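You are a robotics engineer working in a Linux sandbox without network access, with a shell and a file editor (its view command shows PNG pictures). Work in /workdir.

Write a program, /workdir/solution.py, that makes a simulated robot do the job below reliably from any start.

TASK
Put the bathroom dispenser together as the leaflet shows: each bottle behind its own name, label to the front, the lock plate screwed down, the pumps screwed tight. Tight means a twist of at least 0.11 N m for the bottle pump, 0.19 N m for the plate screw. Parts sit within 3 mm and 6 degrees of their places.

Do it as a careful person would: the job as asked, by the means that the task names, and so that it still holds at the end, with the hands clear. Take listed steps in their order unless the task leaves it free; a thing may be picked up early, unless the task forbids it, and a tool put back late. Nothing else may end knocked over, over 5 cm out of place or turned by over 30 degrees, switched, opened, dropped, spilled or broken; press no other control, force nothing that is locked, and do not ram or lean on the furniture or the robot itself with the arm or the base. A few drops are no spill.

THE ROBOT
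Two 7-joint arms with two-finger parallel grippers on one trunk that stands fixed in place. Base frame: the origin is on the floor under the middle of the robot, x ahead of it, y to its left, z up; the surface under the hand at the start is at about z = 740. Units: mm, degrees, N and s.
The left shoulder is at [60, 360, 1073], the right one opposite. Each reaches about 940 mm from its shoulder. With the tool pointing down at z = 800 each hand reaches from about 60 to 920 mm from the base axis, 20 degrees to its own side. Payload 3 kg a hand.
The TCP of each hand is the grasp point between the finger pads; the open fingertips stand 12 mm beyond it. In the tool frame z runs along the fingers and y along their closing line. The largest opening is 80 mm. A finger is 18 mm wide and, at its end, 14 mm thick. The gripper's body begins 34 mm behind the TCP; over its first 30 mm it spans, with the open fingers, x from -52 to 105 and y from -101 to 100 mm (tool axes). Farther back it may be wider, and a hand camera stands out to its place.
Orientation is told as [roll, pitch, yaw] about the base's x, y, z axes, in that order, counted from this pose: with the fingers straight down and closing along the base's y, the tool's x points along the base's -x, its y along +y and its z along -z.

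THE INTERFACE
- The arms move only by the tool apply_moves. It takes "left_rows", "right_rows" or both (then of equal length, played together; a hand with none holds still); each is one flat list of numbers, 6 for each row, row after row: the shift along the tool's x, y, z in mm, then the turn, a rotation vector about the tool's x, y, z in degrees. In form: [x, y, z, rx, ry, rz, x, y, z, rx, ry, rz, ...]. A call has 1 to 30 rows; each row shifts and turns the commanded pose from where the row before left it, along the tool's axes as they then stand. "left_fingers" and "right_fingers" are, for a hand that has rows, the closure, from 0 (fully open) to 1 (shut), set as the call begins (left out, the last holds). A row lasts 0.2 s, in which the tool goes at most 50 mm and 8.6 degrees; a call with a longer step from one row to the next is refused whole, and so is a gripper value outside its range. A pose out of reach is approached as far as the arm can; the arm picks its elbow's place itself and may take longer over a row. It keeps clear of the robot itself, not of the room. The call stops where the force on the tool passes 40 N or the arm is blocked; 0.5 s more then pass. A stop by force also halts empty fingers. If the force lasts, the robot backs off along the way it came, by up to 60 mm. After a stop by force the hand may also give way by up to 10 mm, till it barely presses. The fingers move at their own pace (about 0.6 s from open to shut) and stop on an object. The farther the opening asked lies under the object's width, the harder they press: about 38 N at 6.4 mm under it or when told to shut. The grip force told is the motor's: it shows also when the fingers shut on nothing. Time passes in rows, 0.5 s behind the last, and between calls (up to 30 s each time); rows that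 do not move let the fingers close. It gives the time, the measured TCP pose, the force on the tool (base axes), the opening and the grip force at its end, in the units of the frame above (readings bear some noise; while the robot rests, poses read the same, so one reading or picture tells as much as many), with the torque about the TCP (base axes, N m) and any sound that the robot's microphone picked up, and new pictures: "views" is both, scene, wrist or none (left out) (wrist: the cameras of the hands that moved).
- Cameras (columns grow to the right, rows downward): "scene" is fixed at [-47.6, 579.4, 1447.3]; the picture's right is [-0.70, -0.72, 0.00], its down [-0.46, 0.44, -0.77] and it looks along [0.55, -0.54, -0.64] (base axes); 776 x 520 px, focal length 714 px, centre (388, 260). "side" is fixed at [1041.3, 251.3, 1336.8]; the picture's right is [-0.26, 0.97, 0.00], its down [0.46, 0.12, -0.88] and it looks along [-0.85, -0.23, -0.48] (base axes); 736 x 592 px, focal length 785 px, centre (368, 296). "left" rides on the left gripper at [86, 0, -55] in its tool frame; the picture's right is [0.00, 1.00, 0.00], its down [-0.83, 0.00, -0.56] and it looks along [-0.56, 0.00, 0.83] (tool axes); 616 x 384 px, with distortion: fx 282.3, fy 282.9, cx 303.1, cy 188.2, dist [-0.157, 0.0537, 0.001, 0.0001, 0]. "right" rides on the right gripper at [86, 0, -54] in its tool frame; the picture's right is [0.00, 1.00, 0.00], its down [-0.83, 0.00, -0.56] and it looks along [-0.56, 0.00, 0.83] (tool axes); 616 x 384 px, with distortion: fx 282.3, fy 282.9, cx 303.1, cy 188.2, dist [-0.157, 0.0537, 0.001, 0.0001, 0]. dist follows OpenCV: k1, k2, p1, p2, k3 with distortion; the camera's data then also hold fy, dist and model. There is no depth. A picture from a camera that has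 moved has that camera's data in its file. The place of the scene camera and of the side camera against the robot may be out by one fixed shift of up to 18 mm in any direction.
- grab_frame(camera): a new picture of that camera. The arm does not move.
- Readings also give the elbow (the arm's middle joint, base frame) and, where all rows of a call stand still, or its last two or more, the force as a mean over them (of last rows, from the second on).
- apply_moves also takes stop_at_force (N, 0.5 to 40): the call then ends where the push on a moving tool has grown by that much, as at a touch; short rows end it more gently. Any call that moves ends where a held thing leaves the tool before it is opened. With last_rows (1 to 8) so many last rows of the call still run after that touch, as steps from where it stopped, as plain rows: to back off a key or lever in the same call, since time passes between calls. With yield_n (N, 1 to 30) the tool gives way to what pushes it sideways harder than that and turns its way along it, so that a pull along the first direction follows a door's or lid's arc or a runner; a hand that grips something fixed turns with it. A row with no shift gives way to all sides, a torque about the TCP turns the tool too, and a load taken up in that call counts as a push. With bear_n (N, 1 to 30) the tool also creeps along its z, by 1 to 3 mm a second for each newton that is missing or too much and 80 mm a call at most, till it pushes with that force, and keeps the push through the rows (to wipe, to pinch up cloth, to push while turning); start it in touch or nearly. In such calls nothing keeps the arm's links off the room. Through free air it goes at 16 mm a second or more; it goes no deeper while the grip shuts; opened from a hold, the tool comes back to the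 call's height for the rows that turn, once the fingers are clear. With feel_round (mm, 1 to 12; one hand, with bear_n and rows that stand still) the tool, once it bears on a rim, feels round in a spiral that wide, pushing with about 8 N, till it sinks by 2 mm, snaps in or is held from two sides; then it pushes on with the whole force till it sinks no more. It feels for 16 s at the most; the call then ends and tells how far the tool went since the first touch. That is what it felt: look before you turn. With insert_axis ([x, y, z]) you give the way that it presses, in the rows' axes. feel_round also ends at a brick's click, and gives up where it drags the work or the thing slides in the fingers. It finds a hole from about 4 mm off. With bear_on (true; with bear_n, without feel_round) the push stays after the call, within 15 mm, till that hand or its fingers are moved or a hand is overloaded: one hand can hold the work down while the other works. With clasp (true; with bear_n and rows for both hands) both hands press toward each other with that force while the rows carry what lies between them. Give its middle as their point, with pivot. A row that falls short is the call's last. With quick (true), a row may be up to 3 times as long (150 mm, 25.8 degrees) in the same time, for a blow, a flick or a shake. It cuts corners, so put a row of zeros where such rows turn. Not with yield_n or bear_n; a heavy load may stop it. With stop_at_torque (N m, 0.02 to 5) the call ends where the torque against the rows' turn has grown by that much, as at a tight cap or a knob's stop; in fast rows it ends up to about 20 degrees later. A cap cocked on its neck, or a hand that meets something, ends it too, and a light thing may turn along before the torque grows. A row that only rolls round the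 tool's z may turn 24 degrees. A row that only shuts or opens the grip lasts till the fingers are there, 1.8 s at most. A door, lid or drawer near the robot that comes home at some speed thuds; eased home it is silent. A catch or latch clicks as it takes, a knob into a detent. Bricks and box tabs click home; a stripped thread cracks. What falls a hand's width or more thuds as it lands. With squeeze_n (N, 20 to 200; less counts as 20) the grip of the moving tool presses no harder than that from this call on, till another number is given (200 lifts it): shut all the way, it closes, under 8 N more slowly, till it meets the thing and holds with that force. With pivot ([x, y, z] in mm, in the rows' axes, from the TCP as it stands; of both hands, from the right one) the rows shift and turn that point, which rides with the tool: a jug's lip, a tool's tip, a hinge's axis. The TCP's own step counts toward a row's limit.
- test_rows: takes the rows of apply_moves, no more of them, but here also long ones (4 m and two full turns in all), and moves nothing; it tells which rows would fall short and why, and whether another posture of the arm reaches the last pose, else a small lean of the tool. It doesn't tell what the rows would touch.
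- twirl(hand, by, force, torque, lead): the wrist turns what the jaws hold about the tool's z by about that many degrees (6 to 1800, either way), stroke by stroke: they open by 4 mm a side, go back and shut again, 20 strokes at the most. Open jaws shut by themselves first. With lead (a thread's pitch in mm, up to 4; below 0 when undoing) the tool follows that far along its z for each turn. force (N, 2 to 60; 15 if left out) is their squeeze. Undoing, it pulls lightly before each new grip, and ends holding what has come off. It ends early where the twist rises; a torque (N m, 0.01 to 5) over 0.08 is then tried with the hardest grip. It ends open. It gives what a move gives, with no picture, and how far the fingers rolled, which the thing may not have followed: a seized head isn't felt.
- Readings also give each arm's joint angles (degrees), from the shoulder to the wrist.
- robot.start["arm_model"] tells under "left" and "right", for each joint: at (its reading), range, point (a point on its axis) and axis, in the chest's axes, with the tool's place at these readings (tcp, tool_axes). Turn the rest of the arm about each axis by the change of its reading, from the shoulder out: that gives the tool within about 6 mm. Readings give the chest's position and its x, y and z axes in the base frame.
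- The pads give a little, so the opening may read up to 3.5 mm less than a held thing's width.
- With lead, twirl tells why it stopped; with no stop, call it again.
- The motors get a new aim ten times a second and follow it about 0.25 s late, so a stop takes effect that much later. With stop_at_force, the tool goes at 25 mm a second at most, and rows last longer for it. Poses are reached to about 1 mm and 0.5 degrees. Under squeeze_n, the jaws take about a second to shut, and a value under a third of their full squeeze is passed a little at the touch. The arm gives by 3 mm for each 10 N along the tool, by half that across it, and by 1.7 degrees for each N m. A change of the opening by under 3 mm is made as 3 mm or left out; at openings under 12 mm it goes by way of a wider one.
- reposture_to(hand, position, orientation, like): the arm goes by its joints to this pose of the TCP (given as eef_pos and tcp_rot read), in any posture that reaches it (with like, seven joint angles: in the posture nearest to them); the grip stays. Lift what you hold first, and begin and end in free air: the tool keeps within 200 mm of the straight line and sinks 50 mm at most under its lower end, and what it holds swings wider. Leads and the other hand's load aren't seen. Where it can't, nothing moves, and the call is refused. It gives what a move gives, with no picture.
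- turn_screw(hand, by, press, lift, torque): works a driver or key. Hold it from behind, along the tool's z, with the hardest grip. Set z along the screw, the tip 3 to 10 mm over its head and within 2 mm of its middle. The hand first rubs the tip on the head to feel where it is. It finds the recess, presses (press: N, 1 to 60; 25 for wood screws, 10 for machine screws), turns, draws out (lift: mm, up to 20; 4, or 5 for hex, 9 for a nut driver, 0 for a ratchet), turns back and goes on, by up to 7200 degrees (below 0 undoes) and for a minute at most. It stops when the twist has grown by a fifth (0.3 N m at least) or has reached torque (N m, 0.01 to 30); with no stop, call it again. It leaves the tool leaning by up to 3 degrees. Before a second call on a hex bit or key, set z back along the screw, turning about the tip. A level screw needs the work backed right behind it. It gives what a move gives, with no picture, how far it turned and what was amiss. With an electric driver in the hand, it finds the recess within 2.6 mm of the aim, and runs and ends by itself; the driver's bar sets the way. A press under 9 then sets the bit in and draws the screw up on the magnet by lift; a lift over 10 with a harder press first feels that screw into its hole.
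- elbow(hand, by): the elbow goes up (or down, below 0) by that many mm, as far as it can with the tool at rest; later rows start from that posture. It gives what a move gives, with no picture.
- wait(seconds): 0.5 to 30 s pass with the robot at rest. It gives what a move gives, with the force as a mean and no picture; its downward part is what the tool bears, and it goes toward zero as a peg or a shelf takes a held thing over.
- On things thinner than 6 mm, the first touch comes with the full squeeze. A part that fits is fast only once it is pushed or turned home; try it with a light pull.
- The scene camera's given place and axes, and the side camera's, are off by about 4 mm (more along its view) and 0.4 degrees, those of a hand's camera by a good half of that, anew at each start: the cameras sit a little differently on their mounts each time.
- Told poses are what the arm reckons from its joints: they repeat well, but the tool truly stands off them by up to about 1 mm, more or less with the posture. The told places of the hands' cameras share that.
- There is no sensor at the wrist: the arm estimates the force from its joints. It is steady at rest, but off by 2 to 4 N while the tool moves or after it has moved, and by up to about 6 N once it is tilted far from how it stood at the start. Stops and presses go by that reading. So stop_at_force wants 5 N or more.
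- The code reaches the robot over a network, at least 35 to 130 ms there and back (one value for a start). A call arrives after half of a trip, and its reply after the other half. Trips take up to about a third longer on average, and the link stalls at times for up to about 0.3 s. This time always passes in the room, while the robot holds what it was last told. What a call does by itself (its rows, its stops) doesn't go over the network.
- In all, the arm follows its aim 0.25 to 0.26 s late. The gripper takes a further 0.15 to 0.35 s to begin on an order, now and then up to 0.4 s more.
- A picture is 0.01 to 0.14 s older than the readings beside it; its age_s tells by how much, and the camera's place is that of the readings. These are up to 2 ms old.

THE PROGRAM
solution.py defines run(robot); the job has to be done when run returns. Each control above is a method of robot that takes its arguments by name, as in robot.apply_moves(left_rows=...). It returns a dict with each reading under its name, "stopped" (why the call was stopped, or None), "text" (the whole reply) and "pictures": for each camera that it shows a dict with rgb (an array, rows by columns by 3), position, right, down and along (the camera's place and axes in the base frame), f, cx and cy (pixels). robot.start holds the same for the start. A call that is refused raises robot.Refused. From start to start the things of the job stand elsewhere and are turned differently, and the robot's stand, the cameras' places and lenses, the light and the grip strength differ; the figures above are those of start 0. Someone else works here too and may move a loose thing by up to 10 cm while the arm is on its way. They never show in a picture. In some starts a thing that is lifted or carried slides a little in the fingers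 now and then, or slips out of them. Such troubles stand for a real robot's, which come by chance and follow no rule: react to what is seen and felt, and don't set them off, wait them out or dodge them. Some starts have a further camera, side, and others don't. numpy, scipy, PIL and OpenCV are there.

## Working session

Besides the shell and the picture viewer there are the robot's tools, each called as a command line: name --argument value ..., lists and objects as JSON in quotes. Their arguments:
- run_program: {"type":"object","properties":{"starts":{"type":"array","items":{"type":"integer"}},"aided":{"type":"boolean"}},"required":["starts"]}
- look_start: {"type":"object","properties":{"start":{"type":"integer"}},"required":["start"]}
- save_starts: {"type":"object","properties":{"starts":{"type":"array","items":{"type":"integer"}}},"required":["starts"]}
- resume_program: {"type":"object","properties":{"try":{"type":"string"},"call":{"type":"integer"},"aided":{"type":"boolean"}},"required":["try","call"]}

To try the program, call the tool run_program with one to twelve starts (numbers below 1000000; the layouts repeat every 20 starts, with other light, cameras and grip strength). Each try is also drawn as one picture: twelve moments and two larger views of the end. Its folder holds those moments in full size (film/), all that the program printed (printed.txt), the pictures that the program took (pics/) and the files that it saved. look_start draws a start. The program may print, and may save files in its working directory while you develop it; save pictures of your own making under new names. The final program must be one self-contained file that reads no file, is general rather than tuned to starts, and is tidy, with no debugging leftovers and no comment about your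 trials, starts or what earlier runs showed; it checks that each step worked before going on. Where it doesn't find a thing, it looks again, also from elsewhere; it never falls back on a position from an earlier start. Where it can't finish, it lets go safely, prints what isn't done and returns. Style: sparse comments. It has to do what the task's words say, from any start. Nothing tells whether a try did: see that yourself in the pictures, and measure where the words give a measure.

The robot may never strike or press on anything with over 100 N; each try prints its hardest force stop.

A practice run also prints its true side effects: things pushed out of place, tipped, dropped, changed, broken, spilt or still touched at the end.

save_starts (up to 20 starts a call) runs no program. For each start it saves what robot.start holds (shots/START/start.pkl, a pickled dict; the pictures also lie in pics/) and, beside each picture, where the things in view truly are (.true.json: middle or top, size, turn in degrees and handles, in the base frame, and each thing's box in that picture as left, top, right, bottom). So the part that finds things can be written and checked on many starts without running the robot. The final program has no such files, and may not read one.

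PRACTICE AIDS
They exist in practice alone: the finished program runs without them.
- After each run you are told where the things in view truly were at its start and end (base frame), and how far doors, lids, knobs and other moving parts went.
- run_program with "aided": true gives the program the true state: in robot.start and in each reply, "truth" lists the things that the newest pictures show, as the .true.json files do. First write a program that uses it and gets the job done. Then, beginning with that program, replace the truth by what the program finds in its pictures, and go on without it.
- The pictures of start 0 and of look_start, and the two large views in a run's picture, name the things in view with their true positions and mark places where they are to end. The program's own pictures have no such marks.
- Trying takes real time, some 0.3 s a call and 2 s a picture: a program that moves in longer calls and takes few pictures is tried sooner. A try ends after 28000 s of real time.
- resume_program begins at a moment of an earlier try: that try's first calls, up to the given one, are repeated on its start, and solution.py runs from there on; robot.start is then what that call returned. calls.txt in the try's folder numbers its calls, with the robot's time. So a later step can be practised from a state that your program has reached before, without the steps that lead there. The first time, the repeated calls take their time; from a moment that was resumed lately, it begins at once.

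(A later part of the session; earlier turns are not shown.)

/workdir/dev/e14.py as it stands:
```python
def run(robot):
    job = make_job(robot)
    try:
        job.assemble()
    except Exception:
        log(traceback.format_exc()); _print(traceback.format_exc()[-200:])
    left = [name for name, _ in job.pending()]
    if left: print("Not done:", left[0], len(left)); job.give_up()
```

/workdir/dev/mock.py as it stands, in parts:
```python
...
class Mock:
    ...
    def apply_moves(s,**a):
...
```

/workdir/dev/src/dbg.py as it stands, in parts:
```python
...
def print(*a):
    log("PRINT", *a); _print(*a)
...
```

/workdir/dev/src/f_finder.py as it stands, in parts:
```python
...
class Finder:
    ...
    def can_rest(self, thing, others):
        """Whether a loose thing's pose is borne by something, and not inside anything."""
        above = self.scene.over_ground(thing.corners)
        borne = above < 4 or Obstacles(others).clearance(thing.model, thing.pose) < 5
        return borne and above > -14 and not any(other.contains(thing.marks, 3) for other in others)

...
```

```bash
cd /workdir; head -16 runs/037_start47/log.txt | cut -c1-170; grep -m6 "fit" runs/034_start41/log.txt | cut -c1-170
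```

```text
 ===== find the parts call None
 # survey call None
  11  view 1 right [ 514.3  -80.7 1136.9] [0.0, 21.8, 0.1] q [12  8 17 97  8 95 28] elb [ 175 -311 1375]
  11 # spot board    call 4
  11   fit board      m0.62 v1 [ 424.3 -102.2  750. ] yaw 0.1 tilt 0.0 d [-5.7  2.8  0. ] 0.1  | err  -3.7  -2.2   0.0 tyaw 0 tilt 0
  11   fit board      m0.33 v1 [424.3  11.4 750. ] yaw -0.1 tilt 0.0 d [-5.7  1.4  0. ] 0.1  | err  -3.7 111.4   0.0 tyaw 0 tilt 0
  11   fit board      m0.32 v1 [ 424.4 -165.4  750. ] yaw 0.2 tilt 0.0 d [-5.6 -0.4  0. ] 0.2  | err  -3.6 -65.4   0.0 tyaw 0 tilt 0
  11 # spot holder    call 4
  11   fit holder     m0.85 v1 [511.3 -98.  750. ] yaw -0.2 tilt 0.0 d [-1.4  4.2  0. ] 0.2  | err  -1.7   2.0   2.0 tyaw 0 tilt 0
  11   fit holder     m0.67 v1 [511.4 -68.  750. ] yaw 0.0 tilt 0.0 d [1.8 6.7 0. ] 0.0  | err  -1.6  32.0   2.0 tyaw 0 tilt 0
  11   fit holder     m0.67 v1 [ 511. -124.  750.] yaw -0.3 tilt 0.0 d [ 1.3 -0.5  0. ] 0.3  | err  -2.0 -24.0   2.0 tyaw 0 tilt 0
  17  view 2 left [ 514.2  120.7 1136.4] [0.1, 22.1, 0.2] q [ 19   5   6 100   8  95  24] elb [ 160  317 1381]
  17 # spot board    call 7
  17   fit board      m0.93 v2 [426.6 -99.5 750. ] yaw -0.1 tilt 0.0 d [-3.4 -4.5  0. ] 0.1  
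  17 # spot holder    call 7
  17   fit holder     m1.00 v2 [511.1 -99.3 750. ] yaw -0.1 tilt 0.0 d [ 2.1 -2.9  0. ] 0.1  | err  -1.9   0.7   2.0 tyaw 0 tilt 0
   8   fit board      m0.81 v1 [431.7 -98.8 750. ] yaw 0.0 tilt 0.0 d [-3.3  6.2  0. ] 0.0  | err   3.7   1.2   0.0 tyaw 0 tilt 0
   8   fit holder     m0.99 v1 [516.4 -99.5 750. ] yaw 0.0 tilt 0.0 d [ 2.4 -0.7  0. ] 0.0  | err   3.4   0.5   2.0 tyaw 0 tilt 0
   8   fit lock plate m0.00 v1 [ 516.3 -100.6  872. ] yaw 0.6 tilt 0.0 d [-0.  -1.1  0. ] 0.6  | err 108.3  -0.6 110.5 tyaw 0 tilt 0
   8   fit lock plate m1.00 v1 [411.5 -99.4 762. ] yaw 0.1 tilt 0.0 d [-0.2  2.2  0. ] 0.1  | err   3.5   0.6   0.5 tyaw 0 tilt 0
   8   fit lock plate m0.79 v1 [410.3 -99.8 750. ] yaw 0.1 tilt 0.0 d [-1.4  1.9  0. ] 0.1  | err   2.3   0.2 -11.5 tyaw 0 tilt 0
  12   fit lock plate m1.00 v2 [411.9 -99.7 762. ] yaw 0.1 tilt 0.0 d [ 0.4 -0.2  0. ] 0.0  | err   3.9   0.3   0.5 tyaw 0 tilt 0
```

```bash
cd /workdir; sed -i 's/borne = above < 4 or/borne = above < 5 or/' dev/src/f_finder.py; dev/mk.sh dev/src/dbg.py dev/e14.py
```

```text
2276 solution.py
```

run_program --starts '[47,49]' --aided true

```text
start 47: the program ran to its end; ended at 832 s after 291 calls; force stops 0; side effects: none; picture: runs/038_start47/film.png
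truly, at the start (base frame, mm): shampoo dispenser bottle middle [353.0, 200.0, 817.0], turned -90.0 degrees; shower gel dispenser bottle middle [498.0, 190.0, 817.0], turned -90.0 degrees; lotion dispenser bottle middle [418.0, 105.0, 817.0], turned -90.0 degrees; lock plate middle [408.0, -100.0, 764.0], turned -90.0 degrees; bottle pump middle [351.0, -305.0, 823.0], turned -90.0 degrees; bottle pump middle [404.0, -345.0, 764.0], turned 59.0 degrees; bottle pump middle [481.0, -325.0, 823.0], turned -90.0 degrees; plate screw middle [328.0, 45.0, 762.0], turned -90.0 degrees; plate screw middle [328.0, -15.0, 762.0], turned -90.0 degrees; dispenser leaflet middle [684.0, -82.0, 873.0], turned -91.0 degrees; dispenser holder middle [513.0, -100.0, 811.0], turned -90.0 degrees; dispenser job board middle [428.0, -100.0, 800.0], turned -90.0 degrees; cross screwdriver middle [328.0, -160.0, 765.0], turned -90.0 degrees
truly, at the end (base frame, mm): shampoo dispenser bottle middle [353.0, 200.0, 817.0], turned -90.0 degrees; shower gel dispenser bottle middle [498.0, 190.0, 817.0], turned -90.0 degrees; lotion dispenser bottle middle [382.0, 80.0, 817.0], turned -135.0 degrees; lock plate middle [408.0, -100.0, 764.0], turned -90.0 degrees; bottle pump middle [351.0, -305.0, 823.0], turned -90.0 degrees; bottle pump middle [404.0, -345.0, 764.0], turned 59.0 degrees; bottle pump middle [481.0, -325.0, 823.0], turned -90.0 degrees; plate screw middle [328.0, 45.0, 762.0], turned -90.0 degrees; plate screw middle [328.0, -15.0, 762.0], turned -90.0 degrees
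Could not seat the lotion bottle: the right arm was stopped: stopped in row 5 (right hand): the held thing left the tool; the commanded pose is now the measured one.
Could not seat the lotion bottle: no hand can get at the lotion bottle.
Could not seat the lotion bottle: the fingers met something on their way to the lotion bottle.
Could not seat the lotion bottle: no hand can get at the lotion bottle.
Could not seat the lotion bottle: no hand can get at the lotion bottle.
Could not seat the lotion bottle: no hand can get at the lotion bottle.
Could not seat the lotion bottle: no hand can get at the lotion bottle.
Could not seat the lotion bottle: no hand can get at the lotion bottle.
Not done: seat the lotion bottle 16

start 49: the program ran to its end; ended at 1271 s after 517 calls; force stops 0; side effects: none; picture: runs/038_start49/film.png
truly, at the start (base frame, mm): shampoo dispenser bottle middle [449.0, 175.0, 817.0], turned 82.0 degrees; shower gel dispenser bottle middle [598.0, 190.0, 817.0], turned -90.0 degrees; lotion dispenser bottle middle [518.0, 105.0, 817.0], turned -90.0 degrees; lock plate middle [508.0, -100.0, 764.0], turned -90.0 degrees; bottle pump middle [451.0, -305.0, 823.0], turned -90.0 degrees; bottle pump middle [491.0, -395.0, 823.0], turned -90.0 degrees; bottle pump middle [581.0, -325.0, 823.0], turned -90.0 degrees; plate screw middle [447.0, 88.0, 754.0], turned -56.0 degrees; plate screw middle [428.0, -15.0, 762.0], turned -90.0 degrees; cross screwdriver middle [428.0, -160.0, 765.0], turned -90.0 degrees; dispenser job board middle [528.0, -100.0, 800.0], turned -90.0 degrees; dispenser holder middle [613.0, -100.0, 811.0], turned -90.0 degrees; dispenser leaflet middle [785.0, -100.0, 873.0], turned -90.0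 degrees
truly, at the end (base frame, mm): shampoo dispenser bottle middle [624.0, -53.0, 834.0], turned -105.0 degrees; shower gel dispenser bottle middle [605.0, -119.0, 833.0], turned -105.0 degrees; lotion dispenser bottle middle [586.0, -187.0, 833.0], turned -106.0 degrees; lock plate middle [613.0, -123.0, 879.0], turned -106.0 degrees; bottle pump middle [452.0, -306.0, 823.0], turned -89.0 degrees; bottle pump middle [492.0, -396.0, 823.0], turned -89.0 degrees; bottle pump middle [581.0, -326.0, 823.0], turned -91.0 degrees; plate screw middle [660.0, 64.0, 753.0], turned -123.0 degrees; plate screw middle [577.0, -239.0, 878.0], turned -71.0 degrees
Could not put in the left screw: no hand can get at the screw.
Could not put in the left screw: the screw was not found.
Could not put in the left screw: the screw was not gripped well.
Could not put in the left screw: the fingers met something on their way to the screw.
Could not put in the left screw: the screw was not gripped well.
Could not put in the left screw: the screw was not gripped well.
Could not put in the left screw: the screw was not gripped well.
Could not put in the left screw: the screw was not gripped well.
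Not done: put in the left screw 10
```

```bash
cd /workdir; grep -v -E " view |m0\.[0-4]" runs/038_start47/log.txt | awk '/===== seat/{f=1} f' | cut -c1-165 | head -70
```

```text
  88 ===== seat the lotion bottle call 38
  88 # seat_bottle lotion bottle call 38
  88 # find lotion bottle call 38
  94   fit lotion bot m0.99 v18 [418.2 105.2 749.8] yaw 0.2 tilt 0.0 d [ 0.  -0.3  0. ] 0.3  | err   0.2   0.2  -0.2 tyaw 0 tilt 0
  94 # read_label lotion bottle call 41
  94 # fetch lotion bottle  call 41
  94   plan lotion bottle ('0.39', 'right', 'yaw 90') 0.1s
  98 # pick lotion bottle  call 42
 105   fit lotion bot m0.94 v19 [418.6 105.6 749.8] yaw 0.1 tilt 0.0 d [0.4 0.4 0. ] 0.1  | err   0.6   0.6  -0.2 tyaw 0 tilt 0
 107   fit lotion bot m0.98 v20 [418.6 105.7 749.8] yaw 0.3 tilt 0.0 d [-0.   0.1  0. ] 0.2  | err   0.6   0.7  -0.2 tyaw 0 tilt 0
 108   settle -> None r [418.5 105.3 907.9] [0.1, -0.2, 90.6] F [-0.6, -0.1, -1.1] Tz -0.04 w 66.0
 110   sink -> False r [418.7 105.4 853.6] [0.1, -0.2, 90.6] F [0.3, -0.3, -0.2] Tz -0.13 w 66.0
 112   close_on -> None r [418.6 105.5 853.8] [0.1, -0.2, 90.6] F [0.4, -0.2, -0.3] Tz -0.15 w 50.0
 115    >> stopped in row 5 (right hand): the held thing left the tool; the commanded pose is now the measured one
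 115 PRINT Could not seat the lotion bottle: the right arm was stopped: stopped in row 5 (right hand): the held thing left the tool; the commanded pose is now the me
 122 # find holder call 58
 126   fit holder     m0.84 v21 [ 513.6 -100.6  749.8] yaw 0.0 tilt 0.0 d [ 0.1 -1.4  0. ] 0.0  | err   0.6  -0.6   1.8 tyaw 0 tilt 0
 126 ===== seat the lotion bottle call 61
 126 # seat_bottle lotion bottle call 61
 126 # find lotion bottle call 61
 146 # spot lotion bottle   call 69
 146   fit lotion bot m0.52 v22,23,24 [421.1 104.6 774.8] yaw 0.3 tilt 90.0 d [-2.1 -3.6  0. ] 0.3  | err -20.9  -0.0  -0.2 tyaw 0 tilt 90
 146   fit lotion bot m0.80 v22,23,24 [551.6 105.4 774.8] yaw -179.6 tilt 90.0 d [-1.1 -2.8  0. ] 0.4  | err -24.4   0.0  -0.2 tyaw 0 tilt 90
 149   fit lotion bot m0.85 v25 [551.5 105.4 774.8] yaw -179.6 tilt 90.0 d [-0.2 -0.1  0. ] 0.0  | err -24.5  -0.1  -0.2 tyaw 0 tilt 90
 149 # stand_up lotion bottle  call 71
 149 # fetch lotion bottle  call 71
 149   plan lotion bottle None 0.1s
 149 # shift lotion bottle  call 71
 149   plan lotion bottle ('0.00', 'left', 'yaw -180 z114 lean-0 open60 skew0 off0') 0.7s
 149 # pick lotion bottle  call 71
 182   fit lotion bot m0.80 v26 [551.7 105.3 774.8] yaw -179.7 tilt 90.0 d [ 0.2 -0.1  0. ] 0.1  | err -24.3  -0.1  -0.2 tyaw 0 tilt 90
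 184   fit lotion bot m0.82 v27 [551.  105.2 774.8] yaw -179.6 tilt 90.0 d [-0.7 -0.   0. ] 0.1  | err -25.0  -0.2  -0.2 tyaw 0 tilt 90
 185   settle -> None l [437.4 104.4 823.4] [0.0, -0.3, -179.3] F [0.4, -1.3, 1.2] Tz 0.0 w 60.0
 188   sink -> False l [436.3 104.5 778. ] [-0.1, 0.1, -179.8] F [0.1, -0.6, 0.2] Tz -0.04 w 60.0
 189   close_on -> None l [436.6 104.6 778.3] [0.0, 0.1, -179.6] F [0.6, 0.8, -0.3] Tz -0.05 w 48.4
 192 # set_down left  call 81
 197   sink -> False l [348.8  92.5 781.8] [0.2, 0.0, -134.9] F [0.8, 0.5, 0.2] Tz 0.08 w 48.4
 199    >> stopped in row 6 (left hand): the force on the tool changed by as much as was asked; the commanded pose now lies on the row's line
 199   sink -> True l [349.7  92.  778.3] [0.2, 0.0, -134.9] F [0.8, -0.1, 0.5] Tz 0.02 w 48.0
 199   lower -> 0.3 l [349.7  92.  778.3] [0.2, 0.0, -134.9] F [0.8, -0.1, 0.5] Tz 0.02 w 48.0
 199 # withdraw  call 84
 203 # find lotion bottle call 87
 213 # spot lotion bottle   call 93
 213   fit lotion bot m0.84 v28,29,30 [431.4 174.  774.8] yaw -135.1 tilt 90.0 d [3.7 5.2 0. ] 2.9  | err -17.0 -16.3  -0.2 tyaw 45 tilt 90
 216   fit lotion bot m0.85 v31 [431.1 174.1 774.8] yaw -135.1 tilt 90.0 d [-0.3  0.1  0. ] 0.0  | err -17.3 -16.2  -0.2 tyaw 45 tilt 90
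 216   plan lotion bottle ('0.88', 'left', 'yaw -135 z101 lean35 open66') 0.2s
 216 # pick lotion bottle  call 95
 219   fit lotion bot m0.85 v32 [431.5 173.7 774.8] yaw -135.2 tilt 90.0 d [ 0.4 -0.4  0. ] 0.2  | err -17.1 -16.4  -0.2 tyaw 45 tilt 90
 221   fit lotion bot m0.77 v33 [431.6 173.6 774.8] yaw -135.3 tilt 90.0 d [ 0.1 -0.1  0. ] 0.0  | err -16.9 -16.6  -0.2 tyaw 45 tilt 90
 222   settle -> None l [360.  102.3 823.4] [-0.1, 34.8, -135.4] F [-0.1, 1.3, 0.8] Tz -0.08 w 66.0
 225   sink -> False l [359.7 102.2 782.9] [0.2, 35.2, -135.2] F [0.8, -0.1, 1.8] Tz 0.02 w 66.0
 227   close_on -> None l [359.5 102.4 782.7] [0.2, 35.2, -135.2] F [0.9, -0.3, 2.2] Tz 0.04 w 50.0
 230 # set_down left  call 105
 236    >> stopped in row 2 (left hand): the force on the tool changed by as much as was asked; the commanded pose now lies on the row's line
 236   sink -> True l [390.7  81.1 875.4] [-0.4, -54.9, -179.4] F [0.2, -0.5, -0.2] Tz 0.01 w 50.0
 236   lower -> 24.2 l [390.7  81.1 875.4] [-0.4, -54.9, -179.4] F [0.2, -0.5, -0.2] Tz 0.01 w 50.0
 236 # withdraw  call 107
 239 # find lotion bottle call 110
 260 # spot lotion bottle   call 120
 260   fit lotion bot m0.73 v36,37,38 [383.4  81.7 775. ] yaw -179.4 tilt 0.2 d [-22.1   4.  -12.8] 14.9  | err   0.2   0.4  25.0 tyaw 0 tilt 180
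 260   fit lotion bot m0.52 v36,37,38 [254.2  11.5 912.1] yaw -165.2 tilt 99.7 d [-9.9  0.8  5. ] 3.0  | err -192.6 -86.4  83.8 tyaw 0 tilt 180
 260   fit lotion bot m0.73 v36,37,38 [139.1 108.  875.1] yaw 128.3 tilt 100.5 d [-87.8   4.4 -17.9] 23.1  | err -284.7  78.7  45.9 tyaw 0 tilt 180
 260   fit lotion bot m0.50 v36,37,38 [275.5 146.9 901.9] yaw -162.7 tilt 100.8 d [26.3 -8.9  8.8] 6.0  | err -170.3  46.3  72.4 tyaw 0 tilt 180
 260   fit lotion bot m0.54 v36,37,38 [379.   79.9 894.4] yaw -179.1 tilt 176.8 d [-0.4 -1.5 -6.1] 12.0  | err  -0.4   0.1  10.5 tyaw 0 tilt 180
 260   fit lotion bot m0.61 v36,37,38 [240.6 115.  907.6] yaw 147.9 tilt 104.5 d [  9.9 -22.1  14.5] 15.6  | err -197.4  68.5  73.7 tyaw 0 tilt 180
 260   fit lotion bot m0.50 v36,37,38 [382.5  81.6 775. ] yaw 0.3 tilt 4.3 d [  6.7 -10.9  13. ] 11.3  | err   4.5   0.4  24.8 tyaw 0 tilt 180
 260   fit lotion bot m0.73 v36,37,38 [383.3  81.7 775. ] yaw -179.5 tilt 0.2 d [-25.9  -3.4   1.2] 15.8  | err   0.2   0.4  25.0 tyaw 0 tilt 180
 282 # spot lotion bottle   call 126
 282   fit lotion bot m0.71 v39,40,41 [383.6  81.8 774.7] yaw -179.9 tilt 0.3 d [-14.7  -2.4   0.9] 15.9  | err   0.4   0.6  24.7 tyaw 0 tilt 180
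 282   fit lotion bot m0.71 v39,40,41 [383.6  81.8 774.7] yaw -179.9 tilt 0.3 d [-22.2  -2.4 -13. ] 14.8  | err   0.4   0.6  24.7 tyaw 0 tilt 180
```

View /workdir/runs/038_start47/film.png

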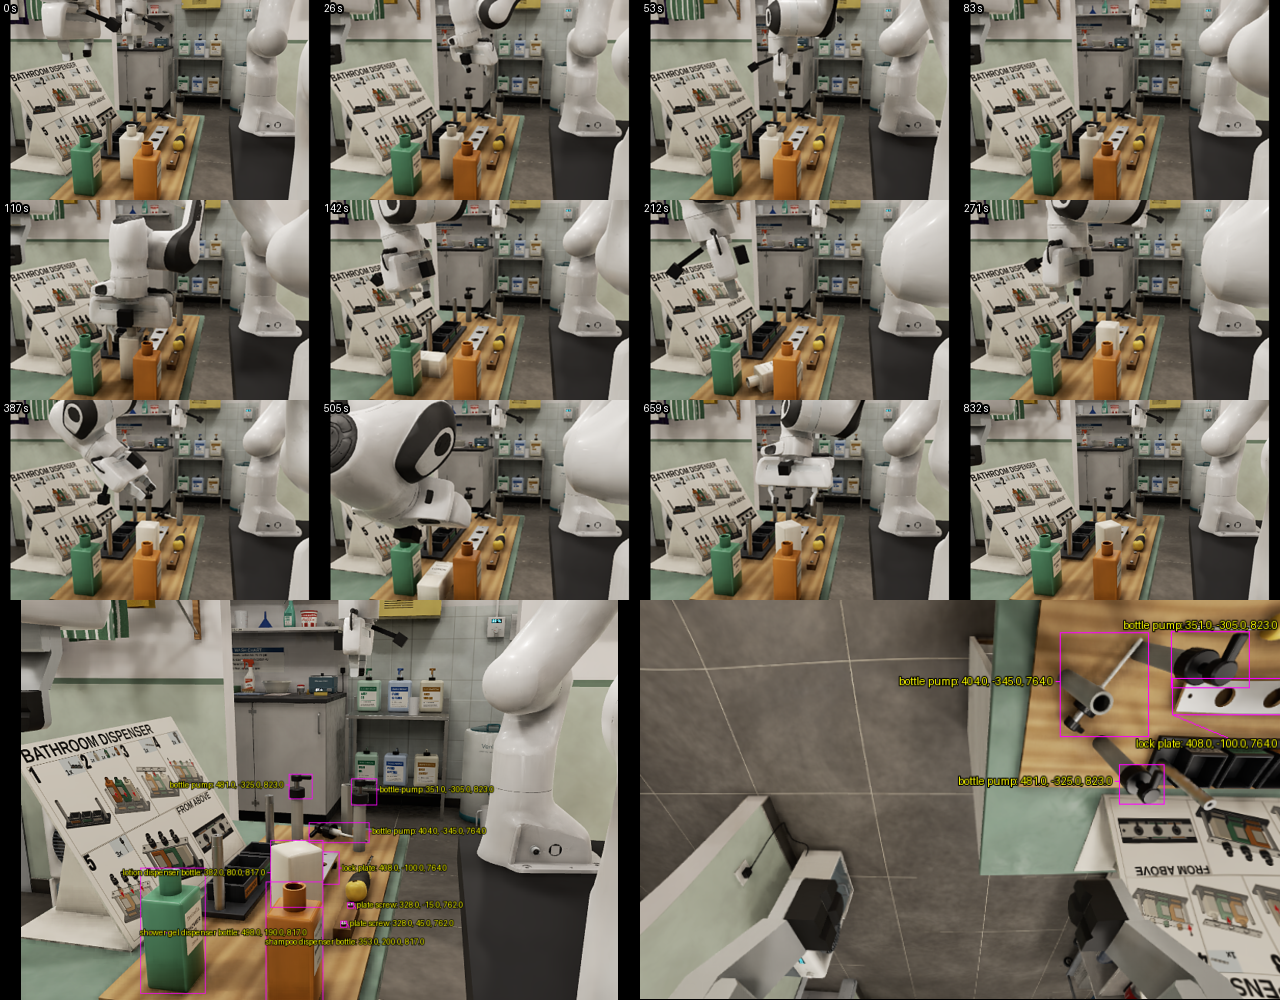

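```bash
cd /workdir; grep -v -E " view |m0\.[0-4]" runs/038_start49/log.txt | awk '/===== put in the left/{f=1} f' | cut -c1-165 | head -64; grep -n "fit screw " runs/038_start49/log.txt | head -5 | cut -c1-150
```

```text
 512 ===== put in the left screw call 217
 512 # start_screw  call 217
 512 # find screw call 217
 523 # spot screw   call 223
 538 # spot screw   call 229
 546   fit screw      m0.59 v60 [ 676.2 -197.   755.3] yaw 26.5 tilt 78.0 d [-2.   1.7  0. ] 9.5  | err  57.2  22.5 -120.3 tyaw 31 tilt 0
 546 # fetch screw  call 231
 546   plan screw None 0.0s
 546 # shift screw  call 231
 546   plan screw None 0.0s
 546 PRINT Could not put in the left screw: no hand can get at the screw.
 557 # find holder call 239
 560   fit holder     m0.95 v61 [ 615.1 -100.   750.1] yaw -1.7 tilt 0.0 d [2.4 0.2 0. ] 1.7  | err  -0.9   1.0   2.1 tyaw -2 tilt 0
 560 ===== put in the left screw call 242
 560 # start_screw  call 242
 560   plan screw None 0.0s
 560 # find screw call 242
 578 # spot screw   call 252
 593 # spot screw   call 258
 611 # spot screw   call 264
 611   fit screw      m0.55 v70,71,72 [ 688.  -242.5  812.8] yaw -83.9 tilt 83.8 d [ 3.4 -5.1 17.3] 13.2  | err  75.2 -11.6 -62.1 tyaw 31 tilt 0
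 611   fit screw      m0.63 v70,71,72 [ 688.2 -206.7  812.3] yaw 83.9 tilt 92.5 d [ 0.6 -8.3 11.8] 12.7  | err  75.3   8.3 -61.3 tyaw 31 tilt 0
 634 # spot screw   call 272
 634   fit screw      m0.57 v73,74,75 [443.2  91.8 755.3] yaw 122.8 tilt 78.0 d [ 2.  -1.4  0. ] 2.8  | err   1.4  -2.8   0.7 tyaw -14 tilt 78
 634   fit screw      m0.52 v73,74,75 [444.3  92.5 757.4] yaw 117.6 tilt 81.7 d [ 3.1 -0.6 -1.1] 30.5  | err   1.9  -2.5   3.2 tyaw -14 tilt 78
 641   fit screw      m0.54 v76 [444.4  93.1 755.3] yaw 116.5 tilt 78.0 d [1.2 1.3 0. ] 6.2  | err   1.9  -2.0   0.7 tyaw -14 tilt 78
 641 # fetch screw  call 274
 641   plan screw ('1.58', 'left', 'yaw -63 z4 lean-0 open20') 0.2s
 641 # pick screw  call 274
 646   fit screw      m0.64 v77 [443.3  90.2 755.3] yaw 127.5 tilt 78.0 d [-1.  -2.8  0. ] 11.0  | err   2.1  -4.0   0.7 tyaw -14 tilt 78
 648   fit screw      m0.79 v78 [442.2  92.7 755.3] yaw 127.8 tilt 78.0 d [-1.1  2.5  0. ] 0.3  | err   1.0  -1.5   0.7 tyaw -14 tilt 78
 651   settle -> None l [441.5  94.2 784. ] [0.1, 11.9, -51.9] F [-0.9, -0.6, 0.1] Tz -0.03 w 19.4
 653   sink -> False l [441.3  93.8 764.2] [0.1, 11.9, -51.9] F [-2.7, 0.5, 4.0] Tz -0.01 w 19.4
 654   close_on -> None l [441.   94.3 764.3] [-0.3, 12.0, -52.4] F [-0.8, -0.5, 0.6] Tz -0.08 w 7.9
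 657 # hover   call 287
 663   fit screw      m0.79 v79 [619.4  22.1 974. ] yaw -91.6 tilt 0.0 d [ 0.  0. -2.] 0.0 HELD | err   0.4  -0.9  -2.0 tyaw 165 tilt 4
 663   fit lock plate m0.90 v79 [ 618.2 -100.8  872.1] yaw -2.0 tilt 0.0 d [ 3.2 -0.7  0. ] 0.3  | err   1.2   0.2  -0.4 tyaw -2 tilt 0
 665   settle -> None l [622.8  29.8 902.7] [25.0, 90.0, 113.4] F [-1.4, -3.2, -4.1] Tz 0.23 w 7.9
 666   fit screw      m0.82 v80 [622.3  21.2 897. ] yaw -91.6 tilt 0.0 d [-0.1 -0.  -0.2] 0.0 HELD | err   0.3  -0.8  -2.0 tyaw 165 tilt 4
 666   fit lock plate m0.94 v80 [ 618.  -100.4  872.1] yaw -2.0 tilt 0.0 d [-0.1  0.3  0. ] 0.1  | err   1.0   0.6  -0.4 tyaw -2 tilt 0
 669   settle -> None l [622.7  29.3 903.4] [32.9, 90.0, 121.2] F [-2.1, -3.4, -6.1] Tz 0.23 w 7.9
 670   fit screw      m0.81 v81 [622.3  21.  897.8] yaw -91.6 tilt 0.0 d [-0.1 -0.  -0. ] 0.0 HELD | err   0.3  -1.0  -2.2 tyaw 165 tilt 4
 670   fit screw hole m1.00 v81 [622.3  21.6 877.1] yaw 0.0 tilt 0.0 d [0.  0.1 0. ] 0.0  | err   0.3  -0.4 -15.4 tyaw 165 tilt 4
 672   settle -> None l [622.8  29.7 903.5] [37.0, 90.0, 124.8] F [-0.9, -2.9, -5.2] Tz 0.15 w 7.9
 675    >> stopped in row 11 (left hand): the force on the tool changed by as much as was asked; the commanded pose now lies on the row's lin
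 675   sink -> True l [623.1  29.5 891.7] [57.6, 90.0, 145.4] F [-1.7, -2.6, -3.0] Tz 0.2 w 7.9
 675   lower -> 0.1 l [623.1  29.5 891.7] [57.6, 90.0, 145.4] F [-1.7, -2.6, -3.0] Tz 0.2 w 7.9
 675 # withdraw  call 300
 678    >> heard: thud
 678 ===== put in the left screw call 303
 678 # start_screw  call 303
 678   plan screw ('0.11', 'left', 'yaw -92') 0.1s
 678 # find screw call 303
 699 # spot screw   call 313
 699   fit screw      m0.53 v84,85,86 [617.5  36.2 777.6] yaw -98.7 tilt 44.6 d [ 0.9  0.1 -4.4] 9.6  | err -13.4  -0.3  18.9 tyaw 122 tilt 78
 717 # spot screw   call 319
 740 # spot screw   call 327
 758 # spot screw   call 333
 758 PRINT Could not put in the left screw: the screw was not found.
 776 # find holder call 342
 802 # spot holder   call 353
 802   fit holder     m0.56 v98,99,100 [ 594.5 -108.9  750.1] yaw -19.2 tilt 0.0 d [-2.3  0.3  0. ] 1.2  | err  -8.5  -2.9  -3.9 tyaw -19 tilt 5
 802   fit holder     m0.52 v98,99,100 [ 591.4 -118.   750.1] yaw -19.2 tilt 0.0 d [3.8 3.4 0. ] 1.2  | err -11.6 -12.0  -3.9 tyaw -19 tilt 5
 802   fit holder     m0.51 v98,99,100 [598.7 -96.9 750.1] yaw -19.2 tilt 0.0 d [-4.2 -3.   0. ] 1.2  | err  -4.3   9.1  -3.9 tyaw -19 tilt 5
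61:  78   fit screw      m0.93 v11,12,13,14,15,16 [428.3 -15.4 770.1] yaw 0.1 tilt 0.0 d [ 0.  -0.4  0. ] 0.0  | err   0.3  -0.4   0.1 tyaw 0 tilt 0
62:  78   fit screw      m0.00 v11,12,13,14,15,16 [431.4  46.1 770.1] yaw 0.1 tilt 0.0 d [3.2 1.  0. ] 0.0  | err -15.6 -41.9   8.1 tyaw 34 tilt 77
64:  78   fit screw      m0.00 v11,12,13,14,15,16 [431.4  46.1 770.1] yaw 0.1 tilt 0.0 d [3.2 1.  0. ] 0.0  | err -15.6 -41.9   8.1 tyaw 34 tilt 77
65:  78   fit screw      m0.19 v11,12,13,14,15,16 [669.5 -31.5 766.1] yaw 90.0 tilt 0.0 d [0.2 1.4 0. ] 0.0  | err 241.5 -16.5  -3.9 tyaw 0 tilt 0
66:  78   fit screw      m0.36 v11,12,13,14,15,16 [ 671.8 -114.4  755.3] yaw -80.2 tilt 78.0 d [-2.  -9.5  0. ] 8.2  | err 242.5 -91.7  -8.3 tyaw 0 ti
```

View /workdir/runs/038_start49/film.png

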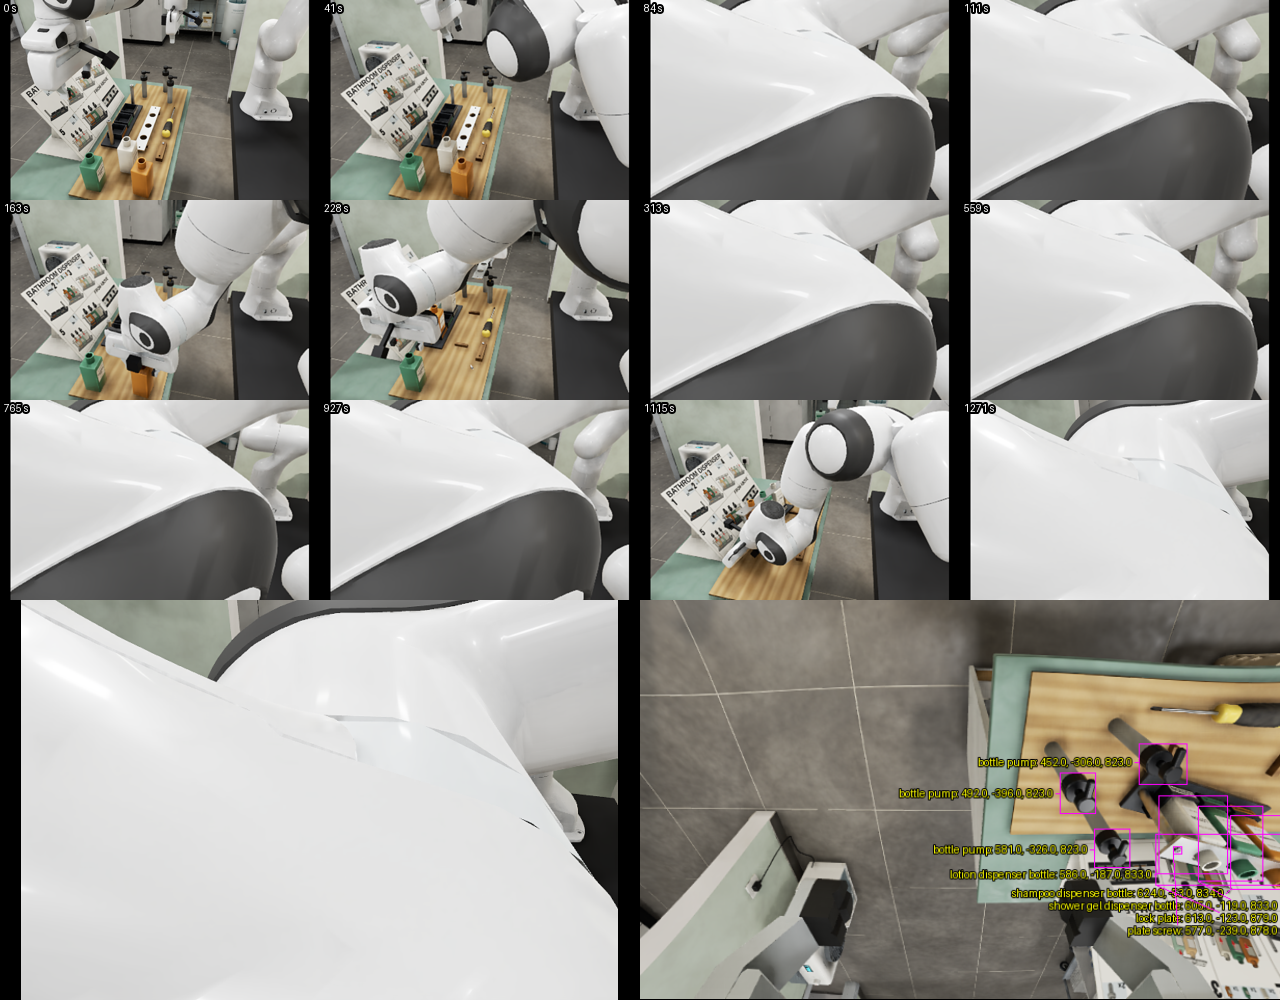

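```bash
cd /workdir; sed -n '296,306p' runs/038_start49/calls.txt | cut -c1-200; cat > solution.py <<'EOF'
import cv2, numpy as np
def run(robot):
    ims=[]
    def look():
        r=robot.apply_moves(left_rows=[0]*6,views="wrist"); im=r["pictures"]["left"]["rgb"][::-1,::-1]
        ims.append(cv2.resize(im[40:190,230:390],None,fx=2.5,fy=2.5,interpolation=cv2.INTER_CUBIC))
        print(r["left_eef_pos"],r["left_width"],r["left_wrist_force"],[(q["centre"],q["tilt"]) for q in r["truth"] if "screw" in q["name"] and q["centre"][1]>0])
    look()
    robot.apply_moves(left_rows=[0]*6,left_fingers=0.75); look()
    for k in range(4):
        robot.apply_moves(left_rows=[0,0,-5,0,0,0]); look()
    cv2.imwrite("x.png",np.vstack([np.hstack(ims[:3]),np.hstack(ims[3:])])[:,:,::-1])
EOF
```

```text
296 669.9 s apply_moves
297 670.7 s apply_moves
298 671.5 s apply_moves
299 672.3 s apply_moves
300 675.1 s apply_moves
301 676.3 s apply_moves
302 677.5 s apply_moves
303 678.5 s apply_moves
304 681.9 s apply_moves
305 682.7 s apply_moves
306 688.0 s apply_moves
```

resume_program --try "038_start49" --call 300 --aided true

```text
start 49: the program ran to its end; ended at 684 s after 11 calls; force stops 0; side effects: none; picture: runs/039_start49/film.png
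truly, at the start (base frame, mm): shampoo dispenser bottle middle [449.0, 175.0, 817.0], turned 82.0 degrees; shower gel dispenser bottle middle [598.0, 190.0, 817.0], turned -90.0 degrees; lotion dispenser bottle middle [518.0, 105.0, 817.0], turned -90.0 degrees; lock plate middle [508.0, -100.0, 764.0], turned -90.0 degrees; bottle pump middle [451.0, -305.0, 823.0], turned -90.0 degrees; bottle pump middle [491.0, -395.0, 823.0], turned -90.0 degrees; bottle pump middle [581.0, -325.0, 823.0], turned -90.0 degrees; plate screw middle [447.0, 88.0, 754.0], turned -56.0 degrees; plate screw middle [428.0, -15.0, 762.0], turned -90.0 degrees; cross screwdriver middle [428.0, -160.0, 765.0], turned -90.0 degrees; dispenser job board middle [528.0, -100.0, 800.0], turned -90.0 degrees; dispenser holder middle [613.0, -100.0, 811.0], turned -90.0 degrees; dispenser leaflet middle [785.0, -100.0, 873.0], turned -90.0 degrees
truly, at the end (base frame, mm): shampoo dispenser bottle middle [619.0, -34.0, 829.0], turned -93.0 degrees; shower gel dispenser bottle middle [617.0, -103.0, 829.0], turned -93.0 degrees; lotion dispenser bottle middle [613.0, -174.0, 829.0], turned -93.0 degrees; lock plate middle [616.0, -103.0, 875.0], turned -92.0 degrees; bottle pump middle [451.0, -305.0, 823.0], turned -90.0 degrees; bottle pump middle [491.0, -395.0, 823.0], turned -90.0 degrees; bottle pump middle [581.0, -325.0, 823.0], turned -90.0 degrees; plate screw middle [623.0, 17.0, 879.0], turned 38.0 degrees; plate screw middle [611.0, -225.0, 874.0], turned -59.0 degrees; dispenser holder middle [616.0, -103.0, 811.0], turned -93.0 degrees; dispenser leaflet middle [785.0, -100.0, 873.0], turned -90.0 degrees; dispenser job board middle [528.0, -100.0, 800.0], turned -90.0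 degrees; cross screwdriver middle [428.0, -160.0, 765.0], turned -90.0 degrees
[623.1, 29.7, 891.7] 7.9 [-1.8, -2.7, -3.6] [([622.0, 22.0, 881.0], 4)]
[622.6, 30.0, 891.5] 19.9 [-0.7, -4.2, -4.3] [([623.0, 17.0, 879.0], 29)]
[622.9, 34.8, 891.8] 19.9 [-1.4, -5.1, -5.1] [([623.0, 17.0, 879.0], 29)]
[623.2, 39.9, 891.7] 19.9 [-2.1, -4.8, -4.7] [([623.0, 17.0, 879.0], 29)]
[623.6, 44.8, 891.9] 19.9 [0.3, -5.5, -4.3] [([623.0, 17.0, 879.0], 29)]
[623.4, 49.8, 891.5] 19.9 [-1.6, -4.3, -5.6] [([623.0, 17.0, 879.0], 29)]
```

```bash
cd /workdir; ls; ls dev dev/src; wc -l dev/src/*.py; cat dev/mk.sh dev/res.sh dev/sum.sh dev/e14.py
```

```text
__pycache__
dev
pics
runs
shots
solution.py
start0
viz
dev:
base0.py
base1.py
e1.py
e10.py
e11.py
e12.py
e13.py
e14.py
e15.py
e16.py
e17.py
e18.py
e19.py
e2.py
e20.py
e3.py
e4.py
e5.py
e6.py
e7.py
e8.py
e9.py
ed.py
k1.py
kin.py
lab.py
mk.sh
mock.py
mont.py
pumps.pkl
res.sh
show.py
src
src_old
src_v2
src_v3
src_v4
src_v5
sum.sh
t1.py
t10.py
t11.py
t12.py
t13.py
t14.py
t15.py
t16.py
t17.py
t18.py
t19.py
t2.py
t20.py
t21.py
t22.py
t3.py
t4.py
t5.py
t6.py
t7.py
t8.py
t9.py
tune.py
vt.py

dev/src:
a_head.py
b_arm.py
c_shapes.py
d_vision.py
dbg.py
e_hands.py
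f_finder.py
g_job.py
   108 dev/src/a_head.py
   192 dev/src/b_arm.py
   329 dev/src/c_shapes.py
   288 dev/src/d_vision.py
   130 dev/src/dbg.py
   391 dev/src/e_hands.py
   225 dev/src/f_finder.py
   605 dev/src/g_job.py
  2268 total
#!/bin/bash
# builds solution.py: sources, then the given extra files
cd /workdir; cat dev/src/[a-z]_*.py "$@" > solution.py; python3 -m py_compile solution.py && wc -l solution.py
#!/bin/bash
# res.sh RUN CALL [extra.py]: builds solution.py to resume from a checkpoint
cd /workdir; echo "STATE = '$(base64 -w0 runs/$1/state$(printf %03d $2).pkl)'" > /tmp/state.py; dev/mk.sh dev/src/dbg.py /tmp/state.py ${3:-dev/e14.py}
#!/bin/bash
# sum.sh RUN: short account of each start's log
for d in /workdir/runs/$1*; do echo "--- $(basename $d)"; grep -E "PRINT|INJECT|heard: (thud|cra)|Error|passed|blocked| # (shift|stand_up|put_aside)" $d/log.txt | cut -c1-${W:-125} | head -${N:-14}; done
def run(robot):
    job = make_job(robot)
    try:
        job.assemble()
    except Exception:
        log(traceback.format_exc()); _print(traceback.format_exc()[-200:])
    left = [name for name, _ in job.pending()]
    if left: print("Not done:", left[0], len(left)); job.give_up()
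```

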